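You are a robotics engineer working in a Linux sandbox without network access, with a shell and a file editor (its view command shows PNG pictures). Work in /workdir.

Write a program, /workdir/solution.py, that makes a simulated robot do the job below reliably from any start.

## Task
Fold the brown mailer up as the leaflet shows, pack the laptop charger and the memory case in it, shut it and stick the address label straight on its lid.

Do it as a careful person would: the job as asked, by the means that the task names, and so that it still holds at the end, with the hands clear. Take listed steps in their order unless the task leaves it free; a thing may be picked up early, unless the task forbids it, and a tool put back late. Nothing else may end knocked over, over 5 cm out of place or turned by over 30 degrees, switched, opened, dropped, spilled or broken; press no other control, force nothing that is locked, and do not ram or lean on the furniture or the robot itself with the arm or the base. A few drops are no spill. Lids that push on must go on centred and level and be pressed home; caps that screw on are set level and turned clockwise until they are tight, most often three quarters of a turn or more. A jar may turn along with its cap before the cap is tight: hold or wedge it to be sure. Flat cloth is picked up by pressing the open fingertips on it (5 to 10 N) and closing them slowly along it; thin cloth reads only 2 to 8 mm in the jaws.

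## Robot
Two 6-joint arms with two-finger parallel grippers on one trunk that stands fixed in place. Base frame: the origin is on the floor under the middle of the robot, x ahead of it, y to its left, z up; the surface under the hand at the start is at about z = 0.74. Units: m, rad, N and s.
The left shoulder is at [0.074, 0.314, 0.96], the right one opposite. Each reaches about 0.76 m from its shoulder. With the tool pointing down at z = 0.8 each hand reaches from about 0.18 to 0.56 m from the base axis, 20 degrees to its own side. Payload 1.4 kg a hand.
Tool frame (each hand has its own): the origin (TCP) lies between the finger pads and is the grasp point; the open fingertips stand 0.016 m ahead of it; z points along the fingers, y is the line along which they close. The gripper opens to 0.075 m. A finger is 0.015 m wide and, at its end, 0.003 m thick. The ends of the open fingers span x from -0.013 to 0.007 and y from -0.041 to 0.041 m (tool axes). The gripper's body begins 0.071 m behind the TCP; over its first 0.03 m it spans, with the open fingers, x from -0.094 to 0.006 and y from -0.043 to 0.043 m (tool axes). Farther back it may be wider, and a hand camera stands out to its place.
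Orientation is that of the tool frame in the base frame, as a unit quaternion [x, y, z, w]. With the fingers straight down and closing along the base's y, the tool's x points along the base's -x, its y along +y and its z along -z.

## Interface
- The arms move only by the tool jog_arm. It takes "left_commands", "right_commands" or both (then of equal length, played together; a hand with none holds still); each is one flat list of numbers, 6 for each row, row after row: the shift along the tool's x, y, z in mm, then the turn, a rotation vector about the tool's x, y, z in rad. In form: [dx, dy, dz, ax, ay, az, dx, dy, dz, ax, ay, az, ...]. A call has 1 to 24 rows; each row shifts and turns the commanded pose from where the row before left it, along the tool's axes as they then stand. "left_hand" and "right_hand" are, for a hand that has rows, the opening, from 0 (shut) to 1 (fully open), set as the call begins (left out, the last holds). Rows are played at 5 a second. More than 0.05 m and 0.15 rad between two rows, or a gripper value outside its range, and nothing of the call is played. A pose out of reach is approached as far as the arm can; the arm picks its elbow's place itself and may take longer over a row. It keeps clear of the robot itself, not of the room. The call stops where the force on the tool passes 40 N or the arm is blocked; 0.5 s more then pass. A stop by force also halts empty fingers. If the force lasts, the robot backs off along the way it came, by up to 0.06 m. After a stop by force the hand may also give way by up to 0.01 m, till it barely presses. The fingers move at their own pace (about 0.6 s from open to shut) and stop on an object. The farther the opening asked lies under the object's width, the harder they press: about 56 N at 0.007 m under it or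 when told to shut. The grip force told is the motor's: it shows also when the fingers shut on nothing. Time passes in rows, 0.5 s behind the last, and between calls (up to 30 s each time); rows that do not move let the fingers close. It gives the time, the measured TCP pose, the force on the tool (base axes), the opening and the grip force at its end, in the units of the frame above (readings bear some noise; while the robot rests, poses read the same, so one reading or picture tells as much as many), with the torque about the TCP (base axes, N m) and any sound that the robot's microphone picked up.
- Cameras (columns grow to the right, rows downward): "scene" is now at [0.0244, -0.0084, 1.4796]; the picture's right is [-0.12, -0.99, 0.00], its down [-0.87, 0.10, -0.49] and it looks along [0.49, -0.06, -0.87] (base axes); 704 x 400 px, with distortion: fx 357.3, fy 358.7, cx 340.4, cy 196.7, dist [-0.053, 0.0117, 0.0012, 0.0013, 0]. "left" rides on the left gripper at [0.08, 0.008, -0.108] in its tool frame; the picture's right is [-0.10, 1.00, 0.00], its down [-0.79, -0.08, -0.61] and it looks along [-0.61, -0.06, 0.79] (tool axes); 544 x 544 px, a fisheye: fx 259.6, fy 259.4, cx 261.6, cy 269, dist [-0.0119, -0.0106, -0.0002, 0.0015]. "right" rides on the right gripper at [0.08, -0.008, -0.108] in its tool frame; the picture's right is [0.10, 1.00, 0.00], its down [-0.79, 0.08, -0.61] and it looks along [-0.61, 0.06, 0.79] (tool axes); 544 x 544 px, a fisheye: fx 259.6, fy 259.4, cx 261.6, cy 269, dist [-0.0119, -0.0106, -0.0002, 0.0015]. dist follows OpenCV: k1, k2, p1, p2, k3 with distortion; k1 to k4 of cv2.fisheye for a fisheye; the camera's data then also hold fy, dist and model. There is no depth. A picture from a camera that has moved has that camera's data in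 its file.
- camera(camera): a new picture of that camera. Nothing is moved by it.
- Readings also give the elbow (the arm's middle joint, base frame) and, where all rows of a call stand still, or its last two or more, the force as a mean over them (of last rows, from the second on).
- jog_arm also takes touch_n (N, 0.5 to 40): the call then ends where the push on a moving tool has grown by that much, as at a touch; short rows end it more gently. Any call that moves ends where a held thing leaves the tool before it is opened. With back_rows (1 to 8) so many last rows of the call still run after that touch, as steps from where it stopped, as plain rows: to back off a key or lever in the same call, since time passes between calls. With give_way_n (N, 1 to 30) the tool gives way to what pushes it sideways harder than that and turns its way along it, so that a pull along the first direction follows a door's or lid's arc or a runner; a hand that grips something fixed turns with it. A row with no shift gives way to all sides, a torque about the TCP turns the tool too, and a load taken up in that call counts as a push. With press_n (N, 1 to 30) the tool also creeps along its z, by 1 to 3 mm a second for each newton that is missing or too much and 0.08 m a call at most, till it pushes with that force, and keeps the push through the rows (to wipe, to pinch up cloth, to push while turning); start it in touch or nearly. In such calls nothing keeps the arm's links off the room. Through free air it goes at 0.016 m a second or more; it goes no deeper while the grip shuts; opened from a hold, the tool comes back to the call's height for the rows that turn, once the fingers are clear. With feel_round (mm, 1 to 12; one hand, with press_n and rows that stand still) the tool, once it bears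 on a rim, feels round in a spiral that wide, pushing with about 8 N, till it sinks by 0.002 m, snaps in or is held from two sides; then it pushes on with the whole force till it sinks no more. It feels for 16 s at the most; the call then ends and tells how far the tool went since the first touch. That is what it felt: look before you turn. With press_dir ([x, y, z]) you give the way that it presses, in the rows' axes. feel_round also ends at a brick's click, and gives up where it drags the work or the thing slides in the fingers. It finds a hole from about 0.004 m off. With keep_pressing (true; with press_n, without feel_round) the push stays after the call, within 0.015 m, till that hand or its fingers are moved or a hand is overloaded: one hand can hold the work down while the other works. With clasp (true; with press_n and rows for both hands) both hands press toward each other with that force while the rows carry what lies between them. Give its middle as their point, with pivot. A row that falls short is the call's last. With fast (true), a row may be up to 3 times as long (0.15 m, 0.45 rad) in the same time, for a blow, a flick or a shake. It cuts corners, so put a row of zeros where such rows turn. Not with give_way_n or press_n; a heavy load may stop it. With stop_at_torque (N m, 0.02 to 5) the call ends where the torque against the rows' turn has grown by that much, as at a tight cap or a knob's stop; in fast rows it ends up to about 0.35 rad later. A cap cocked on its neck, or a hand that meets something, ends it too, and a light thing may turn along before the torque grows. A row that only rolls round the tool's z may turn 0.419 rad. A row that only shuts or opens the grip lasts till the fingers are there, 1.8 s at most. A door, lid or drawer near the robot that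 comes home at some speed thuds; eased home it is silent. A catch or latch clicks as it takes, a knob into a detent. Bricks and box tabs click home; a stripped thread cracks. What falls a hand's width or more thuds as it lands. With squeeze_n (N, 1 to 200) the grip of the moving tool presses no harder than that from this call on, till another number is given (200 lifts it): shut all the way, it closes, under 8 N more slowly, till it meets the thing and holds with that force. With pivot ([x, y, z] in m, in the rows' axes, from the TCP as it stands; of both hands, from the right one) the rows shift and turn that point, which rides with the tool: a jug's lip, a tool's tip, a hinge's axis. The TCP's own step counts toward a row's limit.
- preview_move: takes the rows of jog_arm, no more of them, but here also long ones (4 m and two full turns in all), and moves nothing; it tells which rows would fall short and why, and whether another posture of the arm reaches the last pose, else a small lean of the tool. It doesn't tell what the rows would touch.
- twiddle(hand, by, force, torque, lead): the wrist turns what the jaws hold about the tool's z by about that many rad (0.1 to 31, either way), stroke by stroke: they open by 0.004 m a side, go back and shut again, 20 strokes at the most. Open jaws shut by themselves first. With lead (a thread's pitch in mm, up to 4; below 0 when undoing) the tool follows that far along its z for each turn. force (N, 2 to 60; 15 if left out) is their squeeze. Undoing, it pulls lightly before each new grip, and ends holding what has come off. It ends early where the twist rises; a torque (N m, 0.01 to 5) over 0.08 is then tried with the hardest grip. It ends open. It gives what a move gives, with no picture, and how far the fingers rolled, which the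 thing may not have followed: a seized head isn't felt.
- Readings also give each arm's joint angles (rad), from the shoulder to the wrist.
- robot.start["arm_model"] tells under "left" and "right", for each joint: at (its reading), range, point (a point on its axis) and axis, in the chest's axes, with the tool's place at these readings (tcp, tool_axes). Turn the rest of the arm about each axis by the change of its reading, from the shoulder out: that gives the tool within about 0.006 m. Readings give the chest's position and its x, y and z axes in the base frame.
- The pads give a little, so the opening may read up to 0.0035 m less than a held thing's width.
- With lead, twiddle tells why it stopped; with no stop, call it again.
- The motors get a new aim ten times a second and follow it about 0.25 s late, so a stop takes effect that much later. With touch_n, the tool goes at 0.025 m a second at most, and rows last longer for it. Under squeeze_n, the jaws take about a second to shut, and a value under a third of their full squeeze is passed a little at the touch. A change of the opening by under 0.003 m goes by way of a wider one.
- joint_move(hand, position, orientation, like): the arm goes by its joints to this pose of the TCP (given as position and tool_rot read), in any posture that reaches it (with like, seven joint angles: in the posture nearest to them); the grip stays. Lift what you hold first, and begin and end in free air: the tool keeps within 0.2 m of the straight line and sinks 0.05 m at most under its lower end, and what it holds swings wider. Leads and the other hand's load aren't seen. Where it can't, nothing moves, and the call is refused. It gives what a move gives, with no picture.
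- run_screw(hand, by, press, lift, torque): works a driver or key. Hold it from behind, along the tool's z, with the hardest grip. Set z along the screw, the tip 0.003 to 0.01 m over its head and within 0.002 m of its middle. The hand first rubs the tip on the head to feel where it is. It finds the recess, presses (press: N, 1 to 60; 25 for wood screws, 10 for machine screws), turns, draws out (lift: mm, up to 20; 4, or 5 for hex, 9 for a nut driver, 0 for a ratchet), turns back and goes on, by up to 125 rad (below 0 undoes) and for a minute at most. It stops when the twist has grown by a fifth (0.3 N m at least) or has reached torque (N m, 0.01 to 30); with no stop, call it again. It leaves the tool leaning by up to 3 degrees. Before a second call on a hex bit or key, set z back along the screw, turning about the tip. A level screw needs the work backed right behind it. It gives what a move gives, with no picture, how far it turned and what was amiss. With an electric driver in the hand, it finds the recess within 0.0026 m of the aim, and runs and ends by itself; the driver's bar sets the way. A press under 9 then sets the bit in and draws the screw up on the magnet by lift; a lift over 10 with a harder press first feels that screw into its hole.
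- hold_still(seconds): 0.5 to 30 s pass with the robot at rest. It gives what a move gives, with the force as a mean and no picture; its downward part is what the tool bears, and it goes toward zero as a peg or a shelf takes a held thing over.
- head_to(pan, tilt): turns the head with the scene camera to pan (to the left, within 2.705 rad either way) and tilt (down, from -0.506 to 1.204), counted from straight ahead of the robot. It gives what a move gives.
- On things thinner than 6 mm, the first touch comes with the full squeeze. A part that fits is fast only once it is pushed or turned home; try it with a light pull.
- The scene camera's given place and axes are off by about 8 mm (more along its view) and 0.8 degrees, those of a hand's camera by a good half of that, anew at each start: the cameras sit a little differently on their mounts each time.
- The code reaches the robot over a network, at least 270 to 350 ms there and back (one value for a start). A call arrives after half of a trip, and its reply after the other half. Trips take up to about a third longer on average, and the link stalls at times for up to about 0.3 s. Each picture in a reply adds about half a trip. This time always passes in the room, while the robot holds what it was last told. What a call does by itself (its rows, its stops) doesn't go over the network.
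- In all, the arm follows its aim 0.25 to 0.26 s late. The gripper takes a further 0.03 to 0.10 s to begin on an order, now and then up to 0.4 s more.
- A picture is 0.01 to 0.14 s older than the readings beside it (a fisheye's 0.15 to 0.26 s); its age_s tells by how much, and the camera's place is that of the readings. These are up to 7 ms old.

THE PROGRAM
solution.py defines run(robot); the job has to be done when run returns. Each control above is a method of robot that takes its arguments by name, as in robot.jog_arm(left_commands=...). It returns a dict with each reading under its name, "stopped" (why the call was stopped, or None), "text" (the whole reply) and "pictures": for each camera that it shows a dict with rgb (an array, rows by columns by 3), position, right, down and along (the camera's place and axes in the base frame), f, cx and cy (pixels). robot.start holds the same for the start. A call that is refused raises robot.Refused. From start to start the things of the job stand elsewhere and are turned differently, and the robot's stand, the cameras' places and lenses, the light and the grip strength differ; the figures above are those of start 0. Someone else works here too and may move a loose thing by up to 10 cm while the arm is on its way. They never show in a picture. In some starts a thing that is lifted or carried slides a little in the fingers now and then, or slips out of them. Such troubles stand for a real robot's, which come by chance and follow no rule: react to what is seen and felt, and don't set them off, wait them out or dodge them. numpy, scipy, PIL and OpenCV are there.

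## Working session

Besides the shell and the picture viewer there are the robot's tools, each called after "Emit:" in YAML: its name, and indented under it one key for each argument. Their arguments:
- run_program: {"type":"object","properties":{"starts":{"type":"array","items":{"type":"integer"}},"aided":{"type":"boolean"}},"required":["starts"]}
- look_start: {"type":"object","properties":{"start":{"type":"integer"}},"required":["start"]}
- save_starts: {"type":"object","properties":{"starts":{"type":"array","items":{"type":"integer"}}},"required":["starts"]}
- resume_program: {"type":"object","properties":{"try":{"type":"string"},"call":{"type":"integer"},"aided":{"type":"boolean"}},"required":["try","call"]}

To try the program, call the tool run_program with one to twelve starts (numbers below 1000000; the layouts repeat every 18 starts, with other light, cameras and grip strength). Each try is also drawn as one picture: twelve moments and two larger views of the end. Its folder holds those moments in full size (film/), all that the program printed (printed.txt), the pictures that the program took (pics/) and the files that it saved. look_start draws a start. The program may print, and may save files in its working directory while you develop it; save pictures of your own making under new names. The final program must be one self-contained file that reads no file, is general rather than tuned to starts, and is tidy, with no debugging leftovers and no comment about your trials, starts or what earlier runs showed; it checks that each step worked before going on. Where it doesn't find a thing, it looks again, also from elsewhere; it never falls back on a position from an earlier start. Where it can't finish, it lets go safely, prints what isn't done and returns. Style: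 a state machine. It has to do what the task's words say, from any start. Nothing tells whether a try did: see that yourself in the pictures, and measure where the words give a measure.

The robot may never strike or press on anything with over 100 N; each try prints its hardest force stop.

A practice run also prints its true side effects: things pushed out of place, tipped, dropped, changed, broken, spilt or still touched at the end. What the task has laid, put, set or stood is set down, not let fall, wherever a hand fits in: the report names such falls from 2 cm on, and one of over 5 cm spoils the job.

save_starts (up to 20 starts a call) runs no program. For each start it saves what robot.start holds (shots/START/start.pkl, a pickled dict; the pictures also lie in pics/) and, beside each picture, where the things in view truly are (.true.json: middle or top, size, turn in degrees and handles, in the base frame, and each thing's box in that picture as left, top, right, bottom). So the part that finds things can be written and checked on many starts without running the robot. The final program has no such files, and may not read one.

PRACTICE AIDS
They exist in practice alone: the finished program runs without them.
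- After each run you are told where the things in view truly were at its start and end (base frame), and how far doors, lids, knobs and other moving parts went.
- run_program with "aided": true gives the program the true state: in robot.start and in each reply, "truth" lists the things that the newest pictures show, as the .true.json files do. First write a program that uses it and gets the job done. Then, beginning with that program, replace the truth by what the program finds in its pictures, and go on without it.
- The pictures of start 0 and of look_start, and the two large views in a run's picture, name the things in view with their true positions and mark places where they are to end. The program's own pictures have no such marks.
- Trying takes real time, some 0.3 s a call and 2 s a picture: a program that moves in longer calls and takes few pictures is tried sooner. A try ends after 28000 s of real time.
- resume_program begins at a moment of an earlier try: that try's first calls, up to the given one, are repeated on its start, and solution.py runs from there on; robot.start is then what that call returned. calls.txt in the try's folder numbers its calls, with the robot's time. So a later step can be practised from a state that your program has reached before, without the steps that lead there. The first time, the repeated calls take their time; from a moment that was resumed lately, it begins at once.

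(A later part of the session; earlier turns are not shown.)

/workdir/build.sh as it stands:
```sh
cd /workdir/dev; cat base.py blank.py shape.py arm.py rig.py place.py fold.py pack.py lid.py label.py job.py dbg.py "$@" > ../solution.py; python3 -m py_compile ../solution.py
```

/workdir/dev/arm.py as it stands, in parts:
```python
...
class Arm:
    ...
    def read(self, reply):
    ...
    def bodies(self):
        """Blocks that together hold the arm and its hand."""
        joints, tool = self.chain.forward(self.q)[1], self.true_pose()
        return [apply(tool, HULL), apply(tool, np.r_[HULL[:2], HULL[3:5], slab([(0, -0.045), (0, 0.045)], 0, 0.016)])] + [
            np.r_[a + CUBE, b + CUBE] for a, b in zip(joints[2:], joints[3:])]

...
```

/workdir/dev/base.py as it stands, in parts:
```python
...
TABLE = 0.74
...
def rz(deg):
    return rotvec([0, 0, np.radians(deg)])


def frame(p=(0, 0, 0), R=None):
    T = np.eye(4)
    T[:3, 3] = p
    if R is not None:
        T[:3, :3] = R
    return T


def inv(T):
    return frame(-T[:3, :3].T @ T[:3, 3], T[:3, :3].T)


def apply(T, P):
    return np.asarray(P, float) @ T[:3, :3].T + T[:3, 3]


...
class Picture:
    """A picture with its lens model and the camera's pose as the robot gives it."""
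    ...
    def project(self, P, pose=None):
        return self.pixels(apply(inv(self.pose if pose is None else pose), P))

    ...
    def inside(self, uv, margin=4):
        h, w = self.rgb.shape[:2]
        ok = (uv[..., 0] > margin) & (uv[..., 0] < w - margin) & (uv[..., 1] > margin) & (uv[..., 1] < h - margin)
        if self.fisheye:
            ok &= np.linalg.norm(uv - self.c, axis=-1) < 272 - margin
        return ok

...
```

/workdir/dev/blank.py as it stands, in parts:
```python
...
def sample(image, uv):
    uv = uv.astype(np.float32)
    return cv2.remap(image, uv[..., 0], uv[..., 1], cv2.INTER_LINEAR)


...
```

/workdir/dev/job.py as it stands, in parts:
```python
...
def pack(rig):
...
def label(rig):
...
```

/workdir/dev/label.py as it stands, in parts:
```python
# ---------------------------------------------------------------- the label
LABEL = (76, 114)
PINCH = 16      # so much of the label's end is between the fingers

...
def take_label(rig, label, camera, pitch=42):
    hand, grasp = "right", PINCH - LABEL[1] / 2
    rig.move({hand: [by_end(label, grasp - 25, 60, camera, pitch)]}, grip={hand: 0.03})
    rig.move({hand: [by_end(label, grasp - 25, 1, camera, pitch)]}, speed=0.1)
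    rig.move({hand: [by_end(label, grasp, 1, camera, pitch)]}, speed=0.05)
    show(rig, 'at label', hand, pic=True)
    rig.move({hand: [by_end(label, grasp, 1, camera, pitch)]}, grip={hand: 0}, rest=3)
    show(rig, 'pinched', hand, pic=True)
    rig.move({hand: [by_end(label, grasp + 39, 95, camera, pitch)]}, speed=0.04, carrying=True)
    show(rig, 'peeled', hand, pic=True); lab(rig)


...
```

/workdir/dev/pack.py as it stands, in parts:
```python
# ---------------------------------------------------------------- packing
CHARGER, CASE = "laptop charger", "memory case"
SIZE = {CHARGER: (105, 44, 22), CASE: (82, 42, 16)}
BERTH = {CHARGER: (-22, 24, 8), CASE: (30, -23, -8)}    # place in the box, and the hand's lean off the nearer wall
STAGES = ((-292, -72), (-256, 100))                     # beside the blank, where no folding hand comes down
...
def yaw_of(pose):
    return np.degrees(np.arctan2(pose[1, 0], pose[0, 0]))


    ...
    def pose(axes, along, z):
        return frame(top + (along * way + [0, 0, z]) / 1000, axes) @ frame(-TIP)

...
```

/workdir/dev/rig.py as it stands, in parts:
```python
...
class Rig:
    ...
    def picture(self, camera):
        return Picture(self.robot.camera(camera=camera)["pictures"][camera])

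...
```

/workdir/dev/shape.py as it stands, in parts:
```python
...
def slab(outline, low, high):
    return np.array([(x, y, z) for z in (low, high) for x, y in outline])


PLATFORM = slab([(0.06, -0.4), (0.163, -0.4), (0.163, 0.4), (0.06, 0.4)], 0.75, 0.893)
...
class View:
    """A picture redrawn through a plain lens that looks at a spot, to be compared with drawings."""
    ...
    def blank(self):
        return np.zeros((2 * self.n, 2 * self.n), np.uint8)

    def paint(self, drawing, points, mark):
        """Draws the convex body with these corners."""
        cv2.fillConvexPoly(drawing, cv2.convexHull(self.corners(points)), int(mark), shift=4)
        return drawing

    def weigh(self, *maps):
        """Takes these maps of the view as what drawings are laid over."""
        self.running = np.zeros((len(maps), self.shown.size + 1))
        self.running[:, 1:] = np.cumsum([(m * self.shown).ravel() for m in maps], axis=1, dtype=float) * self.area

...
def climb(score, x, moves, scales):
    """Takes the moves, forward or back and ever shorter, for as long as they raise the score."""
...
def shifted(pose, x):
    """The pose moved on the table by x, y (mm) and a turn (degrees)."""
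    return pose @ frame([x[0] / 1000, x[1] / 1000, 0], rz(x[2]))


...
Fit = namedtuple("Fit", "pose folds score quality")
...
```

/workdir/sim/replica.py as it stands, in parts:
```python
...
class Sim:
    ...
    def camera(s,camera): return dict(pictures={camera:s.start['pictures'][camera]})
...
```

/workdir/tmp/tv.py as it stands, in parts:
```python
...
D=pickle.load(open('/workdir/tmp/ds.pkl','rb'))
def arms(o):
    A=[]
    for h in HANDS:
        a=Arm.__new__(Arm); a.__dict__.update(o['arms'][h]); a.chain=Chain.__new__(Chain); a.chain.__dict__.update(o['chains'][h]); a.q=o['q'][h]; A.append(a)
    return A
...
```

```bash
cd /workdir; python3 - <<'E'
s=open('dev/pack.py').read()
s=s.replace('''CHARGER, CASE = "laptop charger", "memory case"
SIZE = {CHARGER: (105, 44, 22), CASE: (82, 42, 16)}
''','')
open('dev/pack.py','w').write(s)
s=open('dev/label.py').read()
s=s.replace('LABEL = (76, 114)\n','').replace('LABEL[1]','SIZE[LABEL][1]')
open('dev/label.py','w').write(s)
E
cat > dev/things.py <<'E'


# ---------------------------------------------------------------- the loose things
CHARGER, CASE, LABEL = "laptop charger", "memory case", "address label"
SIZE = {CHARGER: (105, 44, 22), CASE: (82, 42, 16), LABEL: (76, 114, 0)}
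FEEDER_TOP = TABLE + 0.075


def block(x, y, low, high, ahead=0):
    return slab([(sx * x / 2, ahead + sy * y / 2) for sx in (-1, 1) for sy in (-1, 1)], low, high) / 1000


def colours(picture, camera, hidden):
    """The picture's colours as shares of the table's."""
    view = View(picture, camera, np.array([camera[0, 3] * 0.3 + 0.3, camera[1, 3], TABLE]), 0.3, 0.004, hidden)
    near = view.paint(view.blank(), slab([(0.25, -0.5), (0.62, -0.5), (0.62, 0.42), (0.25, 0.42)], TABLE, TABLE), 1)
    seen = sample(picture.rgb, view.uv)[view.shown & (near > 0)].astype(float)
    table = np.median(seen[seen[:, 0] > np.median(seen[:, 0])], axis=0) if len(seen) > 50 else picture.rgb.max((0, 1))
    return cv2.GaussianBlur((picture.rgb / table).astype(np.float32), (0, 0), 0.5)


def likeness(name, rgb, white=1.5):
    """From 1, where the colour is that of the thing, down to -1."""
    r, g, b = np.moveaxis(rgb, -1, 0)
    like = {CHARGER: lambda: np.minimum((0.55 - np.maximum(g, b)) / 0.2, (b - r + 0.05) / 0.04),
            CASE: lambda: (b - 1.5 * r - 0.1) / 0.25,
            LABEL: lambda: np.minimum((b / white - 0.72) / 0.15, (r - 0.5) / 0.1)}[name]()
    return np.clip(like, -1, 1)


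def fit_thing(picture, camera, rgb, name, guess, turns, hidden, on_feeder=False):
    """The pose near the guess, or near its turns, where the thing's outline matches best, and how well (1 at best)."""
    view = View(picture, camera, guess[:3, 3], 0.14, 0.0007, hidden)
    seen, (x, y, z) = sample(rgb, view.uv), SIZE[name]
    middle = view.shown & (view.paint(view.blank(), apply(guess, block(60, 60, 0, z)), 1) > 0)
    white = max(1.15, np.percentile(seen[middle, 2], 85)) if middle.any() else 1.5
    view.weigh(likeness(name, seen, white), likeness(CHARGER, seen), np.ones(view.shown.shape))
    lettering = block(x - 14, y - 14, 0, 0) if name == LABEL else block(60, 27, z, z)
    parts = [block(120, 118, -75, 0, 25) if on_feeder else block(x + 16, y + 16, 0, z), block(x, y, 0, z), lettering]

    def sums(move):
        drawing = view.blank()
        for mark, points in enumerate(parts, 1):
            view.paint(drawing, apply(shifted(guess, move), points), mark)
        return view.sums(drawing, 4), drawing

    def score(move):
        like, dark, _ = sums(move)[0]
        return like[2] + 0.3 * like[3] + (0.3 * dark[1] if on_feeder else -0.5 * like[1])

    move = max((climb(score, np.array([0, 0, turn], float), np.eye(3), (10, 4)) for turn in turns), key=lambda f: f[1])[0]
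    move, best = climb(score, move, np.eye(3), (2, 1, 0.4))
    (like, dark, area), drawing = sums(move)
    around = (dark[1] if on_feeder else -like[1]) / max(area[1], 1)
    shown = area[2] / max(view.area * (drawing == 2).sum(), 1)
    return Fit(shifted(guess, move), None, best, min(like[2] / max(area[2], 1), around + 0.3, 2 * shown - 0.3))


def find_thing(picture, camera, name, hidden):
    """The best match for an item on the table, or for the label on its feeder, anywhere within the hands' range."""
    rgb, height = colours(picture, camera, hidden), FEEDER_TOP if name == LABEL else TABLE
    X, Y = np.meshgrid(np.arange(0.16, 0.72, 0.004), np.arange(-0.6, 0.6, 0.004))
    uv = picture.project(np.stack([X, Y, np.full(X.shape, height + SIZE[name][2] / 2000)], -1), camera)
    top = sample(rgb, uv)

    def blob(of, narrow, wide):
        found = ((likeness(of, top) > 0) & picture.inside(uv)).astype(np.float32)
        return [cv2.GaussianBlur(found, (0, 0), size) for size in (narrow, wide)]

    near, far = blob(name, 4, 12)
    promise = near * blob(CHARGER, 4, 12)[1] if name == LABEL else near - 1.3 * far
    fits = []
    for _ in range(6):
        k = np.unravel_index(promise.argmax(), X.shape)
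        promise[np.hypot(X - X[k], Y - Y[k]) < 0.06] = -1
        turns = range(0, 360 if name == LABEL else 180, 45)
        fits.append(fit_thing(picture, camera, rgb, name, frame([X[k], Y[k], height]), turns, hidden, name == LABEL))
        if fits[-1].quality > 0.7:
            break
    return max(fits, key=lambda fit: fit.quality)
E
sed -i 's/shape.py arm.py/shape.py things.py arm.py/' build.sh; ./build.sh truth.py x.py
cat > tmp/t3.py <<'E'
from tv import *
def go(i):
    o=D[i]; P=Picture(o['pic']); hid=[b for a in arms(o) for b in a.bodies()]+[PLATFORM]; R=[]
    for name in SIZE:
        t0=time.process_time(); F=find_thing(P,o['cam'],name,hid); t=o['T'].get(name)
        if t is None: continue
        d=inv(frame(t['centre'],rz(t['yaw'])))@F.pose; a=yaw_of(d); a=a if name==LABEL else (a+90)%180-90
        R.append((i,name,np.r_[(F.pose[:2,3]-t['centre'][:2])*1000,a],F.quality,time.process_time()-t0,t['centre']))
    return R
ids=[i for i,o in enumerate(D) if o['state'] in('survey','lay_ready','pack','learn_hands')][::int(sys.argv[1])]
R=sum(Pool(2).map(go,ids),[])
for name in SIZE:
    L=[r for r in R if r[1]==name]; G=[r for r in L if np.abs(r[2]).max()<5 and r[3]>0.55]
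    for r in L:
        if not any(r is g for g in G): print('  BAD',r[0],D[r[0]]['run'],D[r[0]]['state'],name,r[2],round(r[3],2),r[5])
    E=np.array([r[2] for r in G]); print(name,len(G),E.mean(0),E.std(0),'q',np.percentile([r[3]*100 for r in G],[0,10,50]),'t',np.mean([r[4] for r in L]))
E
cd tmp; python3 t3.py 1
```

```text
  BAD 0 064_start10 survey laptop charger [ 226. -562.  -61.] 0.64 [0.317, 0.352, 0.751]
  BAD 1 064_start10 learn_hands laptop charger [ 225. -562.  -60.] 0.63 [0.317, 0.352, 0.751]
  BAD 2 064_start10 learn_hands laptop charger [ 225. -562.  -60.] 0.63 [0.317, 0.352, 0.751]
  BAD 3 064_start10 lay_ready laptop charger [ 225. -562.  -60.] 0.62 [0.317, 0.352, 0.751]
  BAD 4 064_start10 lay_ready laptop charger [ 268. -559.  -71.] 0.63 [0.274, 0.349, 0.751]
  BAD 5 064_start10 lay_ready laptop charger [ 268. -559.  -71.] 0.63 [0.274, 0.349, 0.751]
  BAD 17 064_start12 survey laptop charger [  71.  -605.2  -37.4] 0.52 [0.367, 0.224, 0.751]
  BAD 18 064_start12 learn_hands laptop charger [  72.6 -605.   -38. ] 0.58 [0.367, 0.224, 0.751]
  BAD 19 064_start12 learn_hands laptop charger [  73.  -605.4  -37.4] 0.58 [0.367, 0.224, 0.751]
  BAD 20 064_start12 lay_ready laptop charger [  71.4 -605.6  -37.6] 0.6 [0.367, 0.224, 0.751]
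  BAD 21 064_start12 lay_ready laptop charger [ 165. -683.  -85.] 0.58 [0.274, 0.302, 0.751]
  BAD 22 064_start12 lay_ready laptop charger [ 165.  -683.4  -85. ] 0.57 [0.274, 0.302, 0.751]
  BAD 33 064_start13 learn_hands laptop charger [ 180.4 -684.6  -74. ] 0.59 [0.37, 0.407, 0.751]
  BAD 34 064_start13 learn_hands laptop charger [ 180.4 -684.6  -74. ] 0.59 [0.37, 0.407, 0.751]
  BAD 35 064_start13 lay_ready laptop charger [ 180.4 -684.6  -74. ] 0.59 [0.37, 0.407, 0.751]
  BAD 36 064_start13 lay_ready laptop charger [ 274.4 -589.6  -64. ] 0.6 [0.276, 0.312, 0.751]
  BAD 37 064_start13 lay_ready laptop charger [ 274.4 -589.6  -64. ] 0.61 [0.276, 0.312, 0.751]
  BAD 70 064_start17 pack laptop charger [  60. -636.  -77.] 0.62 [0.437, 0.276, 0.751]
  BAD 71 064_start17 pack laptop charger [  14.  -581.2  -75. ] 0.62 [0.483, 0.221, 0.751]
  BAD 72 064_start17 pack laptop charger [  59.6 -632.   -72. ] 0.63 [0.438, 0.272, 0.751]
  BAD 73 064_start17 pack laptop charger [  63.  -632.2  -72. ] 0.63 [0.434, 0.272, 0.751]
  BAD 74 064_start17 pack laptop charger [  65.  -635.6  -62. ] 0.66 [0.433, 0.27, 0.751]
  BAD 75 064_start17 pack laptop charger [  61.  -635.6  -63. ] 0.67 [0.436, 0.269, 0.751]
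  BAD 76 064_start17 pack laptop charger [  63.  -631.4  -72. ] 0.63 [0.435, 0.271, 0.751]
  BAD 77 064_start17 pack laptop charger [  62.  -631.2  -73. ] 0.62 [0.435, 0.271, 0.751]
  BAD 78 064_start5 survey laptop charger [-1.   1.  -2.4] 0.52 [0.483, 0.305, 0.751]
  BAD 79 064_start5 learn_hands laptop charger [-1.   1.  -2.4] 0.52 [0.483, 0.305, 0.751]
  BAD 80 064_start5 learn_hands laptop charger [-1.   1.  -2.4] 0.51 [0.483, 0.305, 0.751]
  BAD 81 064_start5 lay_ready laptop charger [-1.   1.  -2.4] 0.51 [0.483, 0.305, 0.751]
  BAD 82 064_start5 lay_ready laptop charger [-3.   1.   0.4] 0.51 [0.446, 0.269, 0.751]
  BAD 83 064_start5 lay_ready laptop charger [-3.   1.4  0.4] 0.51 [0.446, 0.269, 0.751]
  BAD 97 064_start8 survey laptop charger [-1.   1.6 -1. ] 0.49 [0.419, 0.242, 0.751]
  BAD 98 064_start8 learn_hands laptop charger [ 124. -652.  -58.] 0.51 [0.419, 0.242, 0.751]
  BAD 99 064_start8 learn_hands laptop charger [ 124. -652.  -58.] 0.51 [0.419, 0.242, 0.751]
  BAD 100 064_start8 learn_hands laptop charger [-1.   1.6 -1. ] 0.48 [0.419, 0.242, 0.751]
  BAD 101 064_start8 lay_ready laptop charger [-1.   1.6 -1. ] 0.49 [0.419, 0.242, 0.751]
  BAD 102 064_start8 lay_ready laptop charger [ 271. -721.  -60.] 0.47 [0.273, 0.311, 0.751]
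  BAD 103 064_start8 lay_ready laptop charger [ 271. -721.  -60.] 0.48 [0.273, 0.311, 0.751]
  BAD 104 064_start8 lay_ready laptop charger [ 271. -721.  -60.] 0.47 [0.273, 0.311, 0.751]
  BAD 117 064_start8 pack laptop charger [ 270.  -721.4  -60. ] 0.42 [0.273, 0.311, 0.751]
  BAD 119 064_start8 pack laptop charger [ 5. -1. -1.] 0.64 [0.309, -0.109, 0.754]
  BAD 123 064_start8 pack laptop charger [ 2.6 -1.   0. ] 0.53 [0.295, -0.146, 0.754]
  BAD 124 064_start8 pack laptop charger [ 2. -2.  0.] 0.54 [0.293, -0.148, 0.754]
  BAD 125 064_start8 pack laptop charger [ 2. -2.  0.] 0.53 [0.291, -0.151, 0.754]
  BAD 126 064_start8 pack laptop charger [ 2. -2.  0.] 0.52 [0.289, -0.153, 0.754]
  BAD 127 064_start8 pack laptop charger [ 1. -2. -1.] 0.52 [0.287, -0.156, 0.754]
  BAD 128 064_start8 pack laptop charger [ 2.  -2.4  0. ] 0.52 [0.284, -0.158, 0.754]
  BAD 129 064_start9 survey laptop charger [ 259. -568.   59.] 0.3 [0.198, 0.213, 0.751]
  BAD 130 064_start9 learn_hands laptop charger [ 260.  -568.6   59. ] 0.31 [0.198, 0.213, 0.751]
  BAD 131 064_start9 learn_hands laptop charger [ 259. -568.   59.] 0.29 [0.198, 0.213, 0.751]
  BAD 132 064_start9 lay_ready laptop charger [ 259.6 -568.    58. ] 0.3 [0.198, 0.213, 0.751]
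  BAD 133 064_start9 lay_ready laptop charger [ 259. -568.   59.] 0.31 [0.198, 0.213, 0.751]
  BAD 134 064_start9 lay_ready laptop charger [ 204. -597.   60.] 0.3 [0.253, 0.242, 0.751]
  BAD 135 064_start9 lay_ready laptop charger [-0.4  2.  -0.6] 0.39 [0.275, 0.312, 0.751]
  BAD 149 067_start0 survey laptop charger [ 200.  -673.6   -9.6] 0.73 [0.408, 0.353, 0.751]
  BAD 150 067_start0 learn_hands laptop charger [ 200.  -673.6   -9.6] 0.71 [0.408, 0.353, 0.751]
  BAD 151 067_start0 learn_hands laptop charger [ 200.  -673.6   -9.6] 0.71 [0.408, 0.353, 0.751]
  BAD 152 067_start0 lay_ready laptop charger [ 200.  -673.6   -9.6] 0.7 [0.408, 0.353, 0.751]
  BAD 153 067_start0 lay_ready laptop charger [ 327.  -628.6  -88.6] 0.7 [0.281, 0.308, 0.751]
  BAD 154 067_start0 lay_ready laptop charger [ 327.  -628.6  -88.6] 0.7 [0.281, 0.308, 0.751]
  BAD 170 067_start0 pack laptop charger [ 328.  -628.6  -87.6] 0.73 [0.28, 0.308, 0.751]
  BAD 171 067_start0 pack laptop charger [ 228.  -364.4   88.4] 0.73 [0.38, 0.044, 0.754]
  BAD 172 067_start10 survey laptop charger [ 226.6 -560.8  -60.4] 0.63 [0.317, 0.352, 0.751]
  BAD 173 067_start10 learn_hands laptop charger [ 226.6 -560.8  -60.4] 0.63 [0.317, 0.352, 0.751]
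  BAD 174 067_start10 learn_hands laptop charger [ 226.6 -560.8  -60.4] 0.63 [0.317, 0.352, 0.751]
  BAD 175 067_start10 lay_ready laptop charger [ 226.6 -560.8  -60.4] 0.63 [0.317, 0.352, 0.751]
  BAD 176 067_start10 lay_ready laptop charger [ 262.6 -556.8  -71.4] 0.63 [0.281, 0.348, 0.751]
  BAD 177 067_start10 lay_ready laptop charger [ 262.6 -556.8  -71.4] 0.63 [0.281, 0.348, 0.751]
  BAD 193 067_start10 pack laptop charger [ 263.  -556.4  -71.6] 0.64 [0.281, 0.348, 0.751]
  BAD 194 067_start10 pack laptop charger [ 178.4 -553.6  -75. ] 0.63 [0.365, 0.345, 0.751]
  BAD 195 067_start10 pack laptop charger [ 150.  -294.4  -64.6] 0.64 [0.394, 0.086, 0.754]
  BAD 196 067_start10 pack laptop charger [ 150.  -291.4  -64.4] 0.64 [0.394, 0.083, 0.754]
  BAD 207 067_start12 survey laptop charger [  71.  -606.   -37.8] 0.5 [0.367, 0.224, 0.751]
  BAD 208 067_start12 learn_hands laptop charger [  73.  -605.6  -38. ] 0.59 [0.367, 0.224, 0.751]
  BAD 209 067_start12 learn_hands laptop charger [  71.6 -606.   -37. ] 0.57 [0.367, 0.224, 0.751]
  BAD 210 067_start12 lay_ready laptop charger [  71.  -605.6  -37.8] 0.59 [0.367, 0.224, 0.751]
  BAD 211 067_start12 lay_ready laptop charger [ 158.  -683.6  -84.8] 0.57 [0.28, 0.302, 0.751]
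  BAD 212 067_start12 lay_ready laptop charger [ 158.  -683.6  -84.8] 0.57 [0.28, 0.302, 0.751]
  BAD 225 067_start13 learn_hands laptop charger [ 180.  -684.4  -74. ] 0.59 [0.37, 0.407, 0.751]
  BAD 226 067_start13 learn_hands laptop charger [ 180.4 -683.6  -73. ] 0.59 [0.37, 0.407, 0.751]
  BAD 227 067_start13 lay_ready laptop charger [ 180.  -684.2  -74. ] 0.59 [0.37, 0.407, 0.751]
  BAD 228 067_start13 lay_ready laptop charger [ 267.  -591.4  -64. ] 0.6 [0.283, 0.314, 0.751]
  BAD 229 067_start13 lay_ready laptop charger [ 267.  -591.2  -64. ] 0.61 [0.283, 0.314, 0.751]
  BAD 246 067_start13 pack laptop charger [ 267.  -591.2  -64. ] 0.58 [0.283, 0.314, 0.751]
  BAD 247 067_start13 pack laptop charger [ 182.  -311.2  -62. ] 0.58 [0.368, 0.034, 0.754]
  BAD 252 067_start17 lay_ready laptop charger [  48.8 -622.6  -61. ] 0.54 [0.456, 0.277, 0.751]
  BAD 253 067_start17 lay_ready laptop charger [ 0.2 -0.4 -0.4] 0.52 [0.456, 0.277, 0.751]
  BAD 270 067_start17 pack laptop charger [ 143.  -386.   -61.6] 0.47 [0.362, 0.04, 0.754]
  BAD 281 067_start5 survey laptop charger [-0.6 -0.4 -0.6] 0.52 [0.483, 0.305, 0.751]
  BAD 282 067_start5 learn_hands laptop charger [-1.  0.  0.] 0.51 [0.483, 0.305, 0.751]
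  BAD 283 067_start5 learn_hands laptop charger [-1.  0.  0.] 0.52 [0.483, 0.305, 0.751]
  BAD 284 067_start5 lay_ready laptop charger [-1.  0.  0.] 0.52 [0.483, 0.305, 0.751]
  BAD 285 067_start5 lay_ready laptop charger [0. 0. 0.] 0.48 [0.453, 0.273, 0.751]
  BAD 286 067_start5 lay_ready laptop charger [0. 0. 0.] 0.48 [0.453, 0.273, 0.751]
  BAD 296 067_start8 survey laptop charger [ 0.2  1.6 -0.2] 0.49 [0.419, 0.242, 0.751]
  BAD 297 067_start8 learn_hands laptop charger [ 123. -652.  -57.] 0.51 [0.419, 0.242, 0.751]
  BAD 298 067_start8 learn_hands laptop charger [ 0.6  2.  -1. ] 0.49 [0.419, 0.242, 0.751]
  BAD 299 067_start8 learn_hands laptop charger [ 0.6  2.  -1. ] 0.49 [0.419, 0.242, 0.751]
  BAD 300 067_start8 lay_ready laptop charger [ 123. -652.  -57.] 0.5 [0.419, 0.242, 0.751]
  BAD 301 067_start8 lay_ready laptop charger [ 259.4 -721.6  -59. ] 0.49 [0.28, 0.31, 0.751]
  BAD 302 067_start8 lay_ready laptop charger [ 262. -720.  -58.] 0.5 [0.28, 0.31, 0.751]
  BAD 303 067_start8 lay_ready laptop charger [ 262. -720.  -58.] 0.5 [0.28, 0.31, 0.751]
  BAD 314 067_start9 survey laptop charger [ 261. -568.   59.] 0.3 [0.198, 0.213, 0.751]
  BAD 315 067_start9 learn_hands laptop charger [ 261. -568.   59.] 0.3 [0.198, 0.213, 0.751]
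  BAD 316 067_start9 learn_hands laptop charger [ 259.4 -567.    60. ] 0.28 [0.198, 0.213, 0.751]
  BAD 317 067_start9 lay_ready laptop charger [ 261. -568.   59.] 0.3 [0.198, 0.213, 0.751]
  BAD 318 067_start9 lay_ready laptop charger [ 261. -568.   59.] 0.3 [0.198, 0.213, 0.751]
  BAD 319 067_start9 lay_ready laptop charger [ 261. -568.   59.] 0.32 [0.198, 0.213, 0.751]
  BAD 320 067_start9 lay_ready laptop charger [ 206. -597.   60.] 0.3 [0.253, 0.242, 0.751]
  BAD 321 067_start9 lay_ready laptop charger [-3.4 -0.4 -1. ] 0.38 [0.283, 0.311, 0.751]
  BAD 337 067_start9 pack laptop charger [-3.4  0.4 -1. ] 0.36 [0.283, 0.311, 0.751]
  BAD 338 067_start9 pack laptop charger [ 4.6  3.  -2. ] 0.48 [0.391, 0.044, 0.754]
  BAD 339 067_start9 pack laptop charger [ 5.   1.  -2.2] 0.35 [0.389, 0.038, 0.754]
laptop charger 22 [ 0.7  0.5 -0.2] [2.  1.2 0.9] q [56.3 57.8 60. ] t 0.27714010134074085
  BAD 0 064_start10 survey memory case [ -279. -1030.    54.] 0.64 [0.615, 0.363, 0.748]
  BAD 1 064_start10 learn_hands memory case [ -279. -1030.    54.] 0.64 [0.615, 0.363, 0.748]
  BAD 2 064_start10 learn_hands memory case [ -279. -1030.    54.] 0.63 [0.615, 0.363, 0.748]
  BAD 3 064_start10 lay_ready memory case [ -279. -1030.    54.] 0.63 [0.615, 0.363, 0.748]
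  BAD 4 064_start10 lay_ready memory case [ -279. -1030.    54.] 0.64 [0.615, 0.363, 0.748]
  BAD 5 064_start10 lay_ready memory case [-112. -977.   -4.] 0.63 [0.448, 0.31, 0.748]
  BAD 17 064_start12 survey memory case [ 5.  2. -2.] 0.42 [0.615, 0.172, 0.748]
  BAD 18 064_start12 learn_hands memory case [ 5.  2. -1.] 0.43 [0.615, 0.172, 0.748]
  BAD 19 064_start12 learn_hands memory case [ 5.  2. -1.] 0.43 [0.615, 0.172, 0.748]
  BAD 20 064_start12 lay_ready memory case [ 5.  2. -2.] 0.43 [0.615, 0.172, 0.748]
  BAD 21 064_start12 lay_ready memory case [ 5.  2. -1.] 0.43 [0.615, 0.172, 0.748]
  BAD 22 064_start12 lay_ready memory case [4.  3.4 0. ] 0.41 [0.448, 0.268, 0.748]
  BAD 32 064_start13 survey memory case [-125.  -959.    77.6] 0.55 [0.533, 0.315, 0.748]
  BAD 33 064_start13 learn_hands memory case [ 0.   4.  -0.6] 0.53 [0.533, 0.315, 0.748]
  BAD 34 064_start13 learn_hands memory case [0.4 4.  0. ] 0.52 [0.533, 0.315, 0.748]
  BAD 35 064_start13 lay_ready memory case [0.4 4.  0. ] 0.52 [0.533, 0.315, 0.748]
  BAD 36 064_start13 lay_ready memory case [0.4 4.  0. ] 0.53 [0.533, 0.315, 0.748]
  BAD 97 064_start8 survey memory case [ 3.   2.4 -2. ] 0.42 [0.614, 0.098, 0.748]
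  BAD 98 064_start8 learn_hands memory case [ 3.6  2.4 -2.4] 0.43 [0.614, 0.098, 0.748]
  BAD 99 064_start8 learn_hands memory case [ 3.   2.4 -2. ] 0.42 [0.614, 0.098, 0.748]
  BAD 100 064_start8 learn_hands memory case [ 3.   2.4 -2. ] 0.42 [0.614, 0.098, 0.748]
  BAD 101 064_start8 lay_ready memory case [ 3.6  2.4 -2.4] 0.43 [0.614, 0.098, 0.748]
  BAD 102 064_start8 lay_ready memory case [ 3.   2.4 -2. ] 0.41 [0.614, 0.098, 0.748]
  BAD 103 064_start8 lay_ready memory case [ 3.   3.4 -2. ] 0.48 [0.579, 0.14, 0.748]
  BAD 104 064_start8 lay_ready memory case [ 0.6  2.8 -0.6] 0.46 [0.445, 0.27, 0.748]
  BAD 117 064_start8 pack memory case [ 1.  3. -1.] 0.41 [0.446, 0.27, 0.748]
  BAD 118 064_start8 pack memory case [ 1.  3. -1.] 0.41 [0.446, 0.27, 0.748]
  BAD 119 064_start8 pack memory case [ 1.4  1.  -1. ] 0.1 [0.389, -0.039, 0.748]
  BAD 120 064_start8 pack memory case [1.  0.  0.6] 0.47 [0.389, -0.039, 0.748]
  BAD 121 064_start8 pack memory case [1.  0.  0.6] 0.47 [0.389, -0.039, 0.748]
  BAD 122 064_start8 pack memory case [1.  0.  0.6] 0.48 [0.389, -0.039, 0.748]
  BAD 123 064_start8 pack memory case [1.  0.  0.6] 0.47 [0.389, -0.039, 0.748]
  BAD 124 064_start8 pack memory case [1.  0.  0.6] 0.48 [0.389, -0.039, 0.748]
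  BAD 125 064_start8 pack memory case [1.  0.  0.6] 0.48 [0.389, -0.039, 0.748]
  BAD 126 064_start8 pack memory case [1.  0.  0.6] 0.48 [0.389, -0.039, 0.748]
  BAD 127 064_start8 pack memory case [1.  0.  0.6] 0.48 [0.389, -0.039, 0.748]
  BAD 128 064_start8 pack memory case [1.  0.  0.6] 0.49 [0.389, -0.039, 0.748]
  BAD 129 064_start9 survey memory case [1.  2.8 0. ] 0.54 [0.336, 0.338, 0.748]
  BAD 130 064_start9 learn_hands memory case [2.  2.4 2. ] 0.53 [0.336, 0.338, 0.748]
  BAD 131 064_start9 learn_hands memory case [2.  2.4 2. ] 0.53 [0.336, 0.338, 0.748]
  BAD 132 064_start9 lay_ready memory case [2.  2.4 2. ] 0.53 [0.336, 0.338, 0.748]
  BAD 133 064_start9 lay_ready memory case [ 2.6  2.  -0.6] 0.5 [0.449, 0.269, 0.748]
  BAD 134 064_start9 lay_ready memory case [ 2.6  2.  -0.6] 0.5 [0.449, 0.269, 0.748]
  BAD 135 064_start9 lay_ready memory case [ 2.6  2.  -0.6] 0.5 [0.449, 0.269, 0.748]
  BAD 149 067_start0 survey memory case [ 3.  3. -1.] 0.51 [0.593, 0.279, 0.748]
  BAD 150 067_start0 learn_hands memory case [ 3.  3. -1.] 0.51 [0.593, 0.279, 0.748]
  BAD 151 067_start0 learn_hands memory case [ 3.  3. -1.] 0.52 [0.593, 0.279, 0.748]
  BAD 152 067_start0 lay_ready memory case [ 3.  3. -1.] 0.51 [0.593, 0.279, 0.748]
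  BAD 153 067_start0 lay_ready memory case [ 3.  3. -1.] 0.52 [0.593, 0.279, 0.748]
  BAD 172 067_start10 survey memory case [ -278.  -1029.     54.4] 0.63 [0.615, 0.363, 0.748]
  BAD 173 067_start10 learn_hands memory case [ -278.  -1029.     54.4] 0.63 [0.615, 0.363, 0.748]
  BAD 174 067_start10 learn_hands memory case [ -278.  -1029.     54.4] 0.62 [0.615, 0.363, 0.748]
  BAD 175 067_start10 lay_ready memory case [ -278.  -1029.     54.4] 0.62 [0.615, 0.363, 0.748]
  BAD 176 067_start10 lay_ready memory case [ -278.  -1029.     54.4] 0.62 [0.615, 0.363, 0.748]
  BAD 177 067_start10 lay_ready memory case [-118.  -982.    -4.6] 0.62 [0.455, 0.316, 0.748]
  BAD 193 067_start10 pack memory case [-118.  -982.    -4.6] 0.62 [0.455, 0.316, 0.748]
  BAD 194 067_start10 pack memory case [-118.  -982.    -4.6] 0.6 [0.455, 0.316, 0.748]
  BAD 195 067_start10 pack memory case [-117. -982.   -2.] 0.6 [0.455, 0.316, 0.748]
  BAD 196 067_start10 pack memory case [  -9. -706.    5.] 0.6 [0.347, 0.04, 0.761]
  BAD 207 067_start12 survey memory case [ 4.   2.  -1.6] 0.43 [0.615, 0.172, 0.748]
  BAD 208 067_start12 learn_hands memory case [ 3.6  2.  -1.6] 0.43 [0.615, 0.172, 0.748]
  BAD 209 067_start12 learn_hands memory case [ 4.   2.  -1.6] 0.43 [0.615, 0.172, 0.748]
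  BAD 210 067_start12 lay_ready memory case [ 4.   1.  -1.6] 0.41 [0.615, 0.172, 0.748]
  BAD 211 067_start12 lay_ready memory case [ 4.  2. -1.] 0.43 [0.615, 0.172, 0.748]
  BAD 212 067_start12 lay_ready memory case [3.4 2.  0. ] 0.43 [0.455, 0.275, 0.748]
  BAD 224 067_start13 survey memory case [-124. -964.   66.] 0.59 [0.533, 0.315, 0.748]
  BAD 225 067_start13 learn_hands memory case [ 0.   4.2 -1. ] 0.52 [0.533, 0.315, 0.748]
  BAD 226 067_start13 learn_hands memory case [-143.  -981.6  -21.2] 0.52 [0.533, 0.315, 0.748]
  BAD 227 067_start13 lay_ready memory case [-143.  -981.8  -20. ] 0.53 [0.533, 0.315, 0.748]
  BAD 228 067_start13 lay_ready memory case [-143. -981.  -21.] 0.55 [0.533, 0.315, 0.748]
  BAD 229 067_start13 lay_ready memory case [ -66. -944.   -1.] 0.56 [0.456, 0.278, 0.748]
  BAD 246 067_start13 pack memory case [-0.4  3.  -1. ] 0.52 [0.475, 0.281, 0.748]
  BAD 247 067_start13 pack memory case [-0.4  3.  -1. ] 0.52 [0.475, 0.281, 0.748]
  BAD 270 067_start17 pack memory case [ 6.  -0.4 -2.6] 0.25 [0.32, -0.012, 0.762]
  BAD 286 067_start5 lay_ready memory case [0. 2. 0.] 0.55 [0.283, 0.31, 0.748]
  BAD 296 067_start8 survey memory case [ 4.   0.4 -3.2] 0.46 [0.614, 0.098, 0.748]
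  BAD 297 067_start8 learn_hands memory case [ 3.6  0.2 -2.6] 0.47 [0.614, 0.098, 0.748]
  BAD 298 067_start8 learn_hands memory case [ 3.6  0.2 -2.6] 0.47 [0.614, 0.098, 0.748]
  BAD 299 067_start8 learn_hands memory case [ 4.  1. -3.] 0.46 [0.614, 0.098, 0.748]
  BAD 300 067_start8 lay_ready memory case [4. 1. 0.] 0.46 [0.614, 0.098, 0.748]
  BAD 301 067_start8 lay_ready memory case [4. 1. 0.] 0.46 [0.614, 0.098, 0.748]
  BAD 302 067_start8 lay_ready memory case [ 4.  1. -2.] 0.46 [0.579, 0.138, 0.748]
  BAD 303 067_start8 lay_ready memory case [3.  2.6 1. ] 0.5 [0.453, 0.274, 0.748]
  BAD 314 067_start9 survey memory case [-1.   2.   1.4] 0.54 [0.336, 0.338, 0.748]
  BAD 315 067_start9 learn_hands memory case [-2.   1.6  0. ] 0.54 [0.336, 0.338, 0.748]
  BAD 316 067_start9 learn_hands memory case [-2.   1.6  0. ] 0.54 [0.336, 0.338, 0.748]
  BAD 317 067_start9 lay_ready memory case [-1.   2.   1.4] 0.54 [0.336, 0.338, 0.748]
  BAD 319 067_start9 lay_ready memory case [ 1.   3.4 -0.4] 0.49 [0.457, 0.275, 0.748]
  BAD 320 067_start9 lay_ready memory case [ 1.   3.4 -0.4] 0.49 [0.457, 0.275, 0.748]
  BAD 321 067_start9 lay_ready memory case [ 1.   3.4 -0.4] 0.49 [0.457, 0.275, 0.748]
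  BAD 337 067_start9 pack memory case [1. 2. 0.] 0.5 [0.466, 0.278, 0.748]
  BAD 338 067_start9 pack memory case [1. 2. 0.] 0.51 [0.466, 0.278, 0.748]
  BAD 339 067_start9 pack memory case [ 6.6 -1.   0. ] 0.26 [0.341, 0.001, 0.761]
memory case 42 [ 0.5  2.3 -0.4] [1.5 0.7 0.7] q [55.  57.7 61.1] t 0.26803886795555537
  BAD 0 064_start10 survey address label [ 2. -2.  1.] 0.4 [0.524, -0.251, 0.815]
  BAD 1 064_start10 learn_hands address label [ 3.  -2.4  1. ] 0.4 [0.524, -0.251, 0.815]
  BAD 2 064_start10 learn_hands address label [ 2. -2.  1.] 0.4 [0.524, -0.251, 0.815]
  BAD 3 064_start10 lay_ready address label [ 2. -2.  1.] 0.4 [0.524, -0.251, 0.815]
  BAD 4 064_start10 lay_ready address label [ 3.  -2.6  1. ] 0.4 [0.524, -0.251, 0.815]
  BAD 5 064_start10 lay_ready address label [ 2. -2.  1.] 0.4 [0.524, -0.251, 0.815]
  BAD 32 064_start13 survey address label [ 4.  -1.4 -0. ] 0.53 [0.536, -0.323, 0.815]
  BAD 33 064_start13 learn_hands address label [ 4.  -1.4 -0. ] 0.53 [0.536, -0.323, 0.815]
  BAD 34 064_start13 learn_hands address label [ 4.  -1.4 -0. ] 0.53 [0.536, -0.323, 0.815]
  BAD 35 064_start13 lay_ready address label [ 4.  -1.4 -0. ] 0.53 [0.536, -0.323, 0.815]
  BAD 36 064_start13 lay_ready address label [ 4.4 -2.   1. ] 0.52 [0.536, -0.323, 0.815]
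  BAD 37 064_start13 lay_ready address label [ 4.  -1.4  1. ] 0.51 [0.536, -0.323, 0.815]
  BAD 70 064_start17 pack address label [ 1.  -2.4  0. ] 0.41 [0.496, -0.39, 0.815]
  BAD 71 064_start17 pack address label [ 0.  -2.6 -1. ] 0.38 [0.496, -0.39, 0.815]
  BAD 72 064_start17 pack address label [ 0.8 -2.4 -0.6] 0.41 [0.496, -0.39, 0.815]
  BAD 73 064_start17 pack address label [ 1.  -2.4  0. ] 0.41 [0.496, -0.39, 0.815]
  BAD 74 064_start17 pack address label [ 1.  -2.4  0. ] 0.41 [0.496, -0.39, 0.815]
  BAD 75 064_start17 pack address label [ 1.  -2.4  0. ] 0.41 [0.496, -0.39, 0.815]
  BAD 76 064_start17 pack address label [ 0.  -2.8  0. ] 0.41 [0.496, -0.39, 0.815]
  BAD 77 064_start17 pack address label [ 0.8 -2.4 -0.6] 0.41 [0.496, -0.39, 0.815]
  BAD 130 064_start9 learn_hands address label [ 0.4 -1.6 -0.4] 0.52 [0.417, -0.379, 0.815]
  BAD 131 064_start9 learn_hands address label [ 0. -2. -0.] 0.54 [0.417, -0.379, 0.815]
  BAD 132 064_start9 lay_ready address label [ 0. -2. -0.] 0.53 [0.417, -0.379, 0.815]
  BAD 133 064_start9 lay_ready address label [ 0.4 -2.  -0. ] 0.52 [0.417, -0.379, 0.815]
  BAD 134 064_start9 lay_ready address label [ 0.4 -1.6 -0.4] 0.53 [0.417, -0.379, 0.815]
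  BAD 135 064_start9 lay_ready address label [ 0.4 -1.6 -0.4] 0.53 [0.417, -0.379, 0.815]
  BAD 149 067_start0 survey address label [ 2.  -2.4  0.4] 0.5 [0.578, -0.356, 0.815]
  BAD 150 067_start0 learn_hands address label [ 2.  -2.6 -0.4] 0.47 [0.578, -0.356, 0.815]
  BAD 151 067_start0 learn_hands address label [ 2.  -2.6 -0.4] 0.47 [0.578, -0.356, 0.815]
  BAD 152 067_start0 lay_ready address label [ 1.6 -2.4 -0.6] 0.45 [0.578, -0.356, 0.815]
  BAD 153 067_start0 lay_ready address label [ 1.6 -2.4 -0.6] 0.45 [0.578, -0.356, 0.815]
  BAD 154 067_start0 lay_ready address label [ 1.6 -2.4 -0.6] 0.46 [0.578, -0.356, 0.815]
  BAD 170 067_start0 pack address label [ 2.  -2.4  0.4] 0.49 [0.578, -0.356, 0.815]
  BAD 171 067_start0 pack address label [ 2.  -2.6 -0. ] 0.49 [0.578, -0.356, 0.815]
  BAD 172 067_start10 survey address label [ 3. -2. -0.] 0.39 [0.524, -0.251, 0.815]
  BAD 173 067_start10 learn_hands address label [ 3. -2. -0.] 0.4 [0.524, -0.251, 0.815]
  BAD 174 067_start10 learn_hands address label [ 3. -2. -0.] 0.4 [0.524, -0.251, 0.815]
  BAD 175 067_start10 lay_ready address label [ 3. -2. -0.] 0.4 [0.524, -0.251, 0.815]
  BAD 176 067_start10 lay_ready address label [ 3. -2. -0.] 0.4 [0.524, -0.251, 0.815]
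  BAD 177 067_start10 lay_ready address label [ 3. -2.  1.] 0.4 [0.524, -0.251, 0.815]
  BAD 193 067_start10 pack address label [ 3. -2.  2.] 0.45 [0.524, -0.251, 0.815]
  BAD 194 067_start10 pack address label [ 3. -2.  2.] 0.46 [0.524, -0.251, 0.815]
  BAD 195 067_start10 pack address label [ 2.6 -1.6  1. ] 0.46 [0.524, -0.251, 0.815]
  BAD 196 067_start10 pack address label [ 3.  -1.6  0.6] 0.46 [0.524, -0.251, 0.815]
  BAD 224 067_start13 survey address label [ 5.  -0.6  1. ] 0.55 [0.536, -0.323, 0.815]
  BAD 225 067_start13 learn_hands address label [ 4.6 -1.  -0. ] 0.53 [0.536, -0.323, 0.815]
  BAD 226 067_start13 learn_hands address label [ 4.6 -1.  -0. ] 0.53 [0.536, -0.323, 0.815]
  BAD 227 067_start13 lay_ready address label [ 4.6 -1.  -0. ] 0.53 [0.536, -0.323, 0.815]
  BAD 228 067_start13 lay_ready address label [ 4.6 -1.  -0. ] 0.52 [0.536, -0.323, 0.815]
  BAD 229 067_start13 lay_ready address label [ 4.6 -1.  -0. ] 0.52 [0.536, -0.323, 0.815]
  BAD 246 067_start13 pack address label [ 4.6 -1.  -0. ] 0.54 [0.536, -0.323, 0.815]
  BAD 247 067_start13 pack address label [ 4.6 -1.   0.4] 0.54 [0.536, -0.323, 0.815]
  BAD 315 067_start9 learn_hands address label [ 2.  -1.6 -0. ] 0.53 [0.417, -0.379, 0.815]
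  BAD 316 067_start9 learn_hands address label [ 2.  -1.6 -0. ] 0.54 [0.417, -0.379, 0.815]
  BAD 317 067_start9 lay_ready address label [ 2.  -1.6 -0. ] 0.54 [0.417, -0.379, 0.815]
  BAD 318 067_start9 lay_ready address label [ 2.  -1.6 -0. ] 0.53 [0.417, -0.379, 0.815]
  BAD 319 067_start9 lay_ready address label [ 2.  -1.6 -0. ] 0.53 [0.417, -0.379, 0.815]
  BAD 320 067_start9 lay_ready address label [ 2.  -1.6 -0. ] 0.53 [0.417, -0.379, 0.815]
  BAD 321 067_start9 lay_ready address label [ 2.  -1.6 -0. ] 0.53 [0.417, -0.379, 0.815]
address label 76 [ 1.7 -3.1  0. ] [1.7 1.  0.2] q [57.7 61.  64.4] t 0.498519796488889
```

```bash
cd /workdir; ls; ls dev tmp | head -80; wc -l dev/*.py; cat build.sh
```

```text
__pycache__
build.sh
dev
pics
runs
shots
sim
solution.py
start0
tmp
dev:
all.py
arm.py
base.py
blank.py
dbg.py
exp1.py
exp2.py
exp3.py
exp4.py
exp5.py
exp6.py
exp7.py
exp8.py
fold.py
job.py
label.py
lid.py
pack.py
place.py
rig.py
shape.py
things.py
truth.py
x.py

tmp:
H.npy
a.png
b.png
cal.py
cal2.py
cal3.py
crop.py
dry.py
ds.pkl
ds.py
fit0.py
fr.py
fused.png
geo.py
kp.py
l.py
l2.py
l3.py
lay.py
lay2.py
m0.png
m1.png
mont.py
obs5.pkl
ov.py
res.pkl
seg.sh
sum.sh
t.py
t1.py
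t2.py
t3.py
t4.py
t5.py
t6.py
t7.py
tv.py
views_018_start4.pkl
views_056_start12.pkl
views_056_start16.pkl
views_059_start11.pkl
views_059_start12.pkl
views_059_start16.pkl
views_059_start2.pkl
views_059_start7.pkl
views_059_start9.pkl
     2 dev/all.py
   143 dev/arm.py
   178 dev/base.py
   129 dev/blank.py
    89 dev/dbg.py
    56 dev/exp1.py
    33 dev/exp2.py
    32 dev/exp3.py
    17 dev/exp4.py
    11 dev/exp5.py
     9 dev/exp6.py
    12 dev/exp7.py
     7 dev/exp8.py
   234 dev/fold.py
   255 dev/job.py
    92 dev/label.py
   156 dev/lid.py
   151 dev/pack.py
    87 dev/place.py
   128 dev/rig.py
   203 dev/shape.py
    80 dev/things.py
    32 dev/truth.py
     3 dev/x.py
  2139 total
cd /workdir/dev; cat base.py blank.py shape.py things.py arm.py rig.py place.py fold.py pack.py lid.py label.py job.py dbg.py "$@" > ../solution.py; python3 -m py_compile ../solution.py
```

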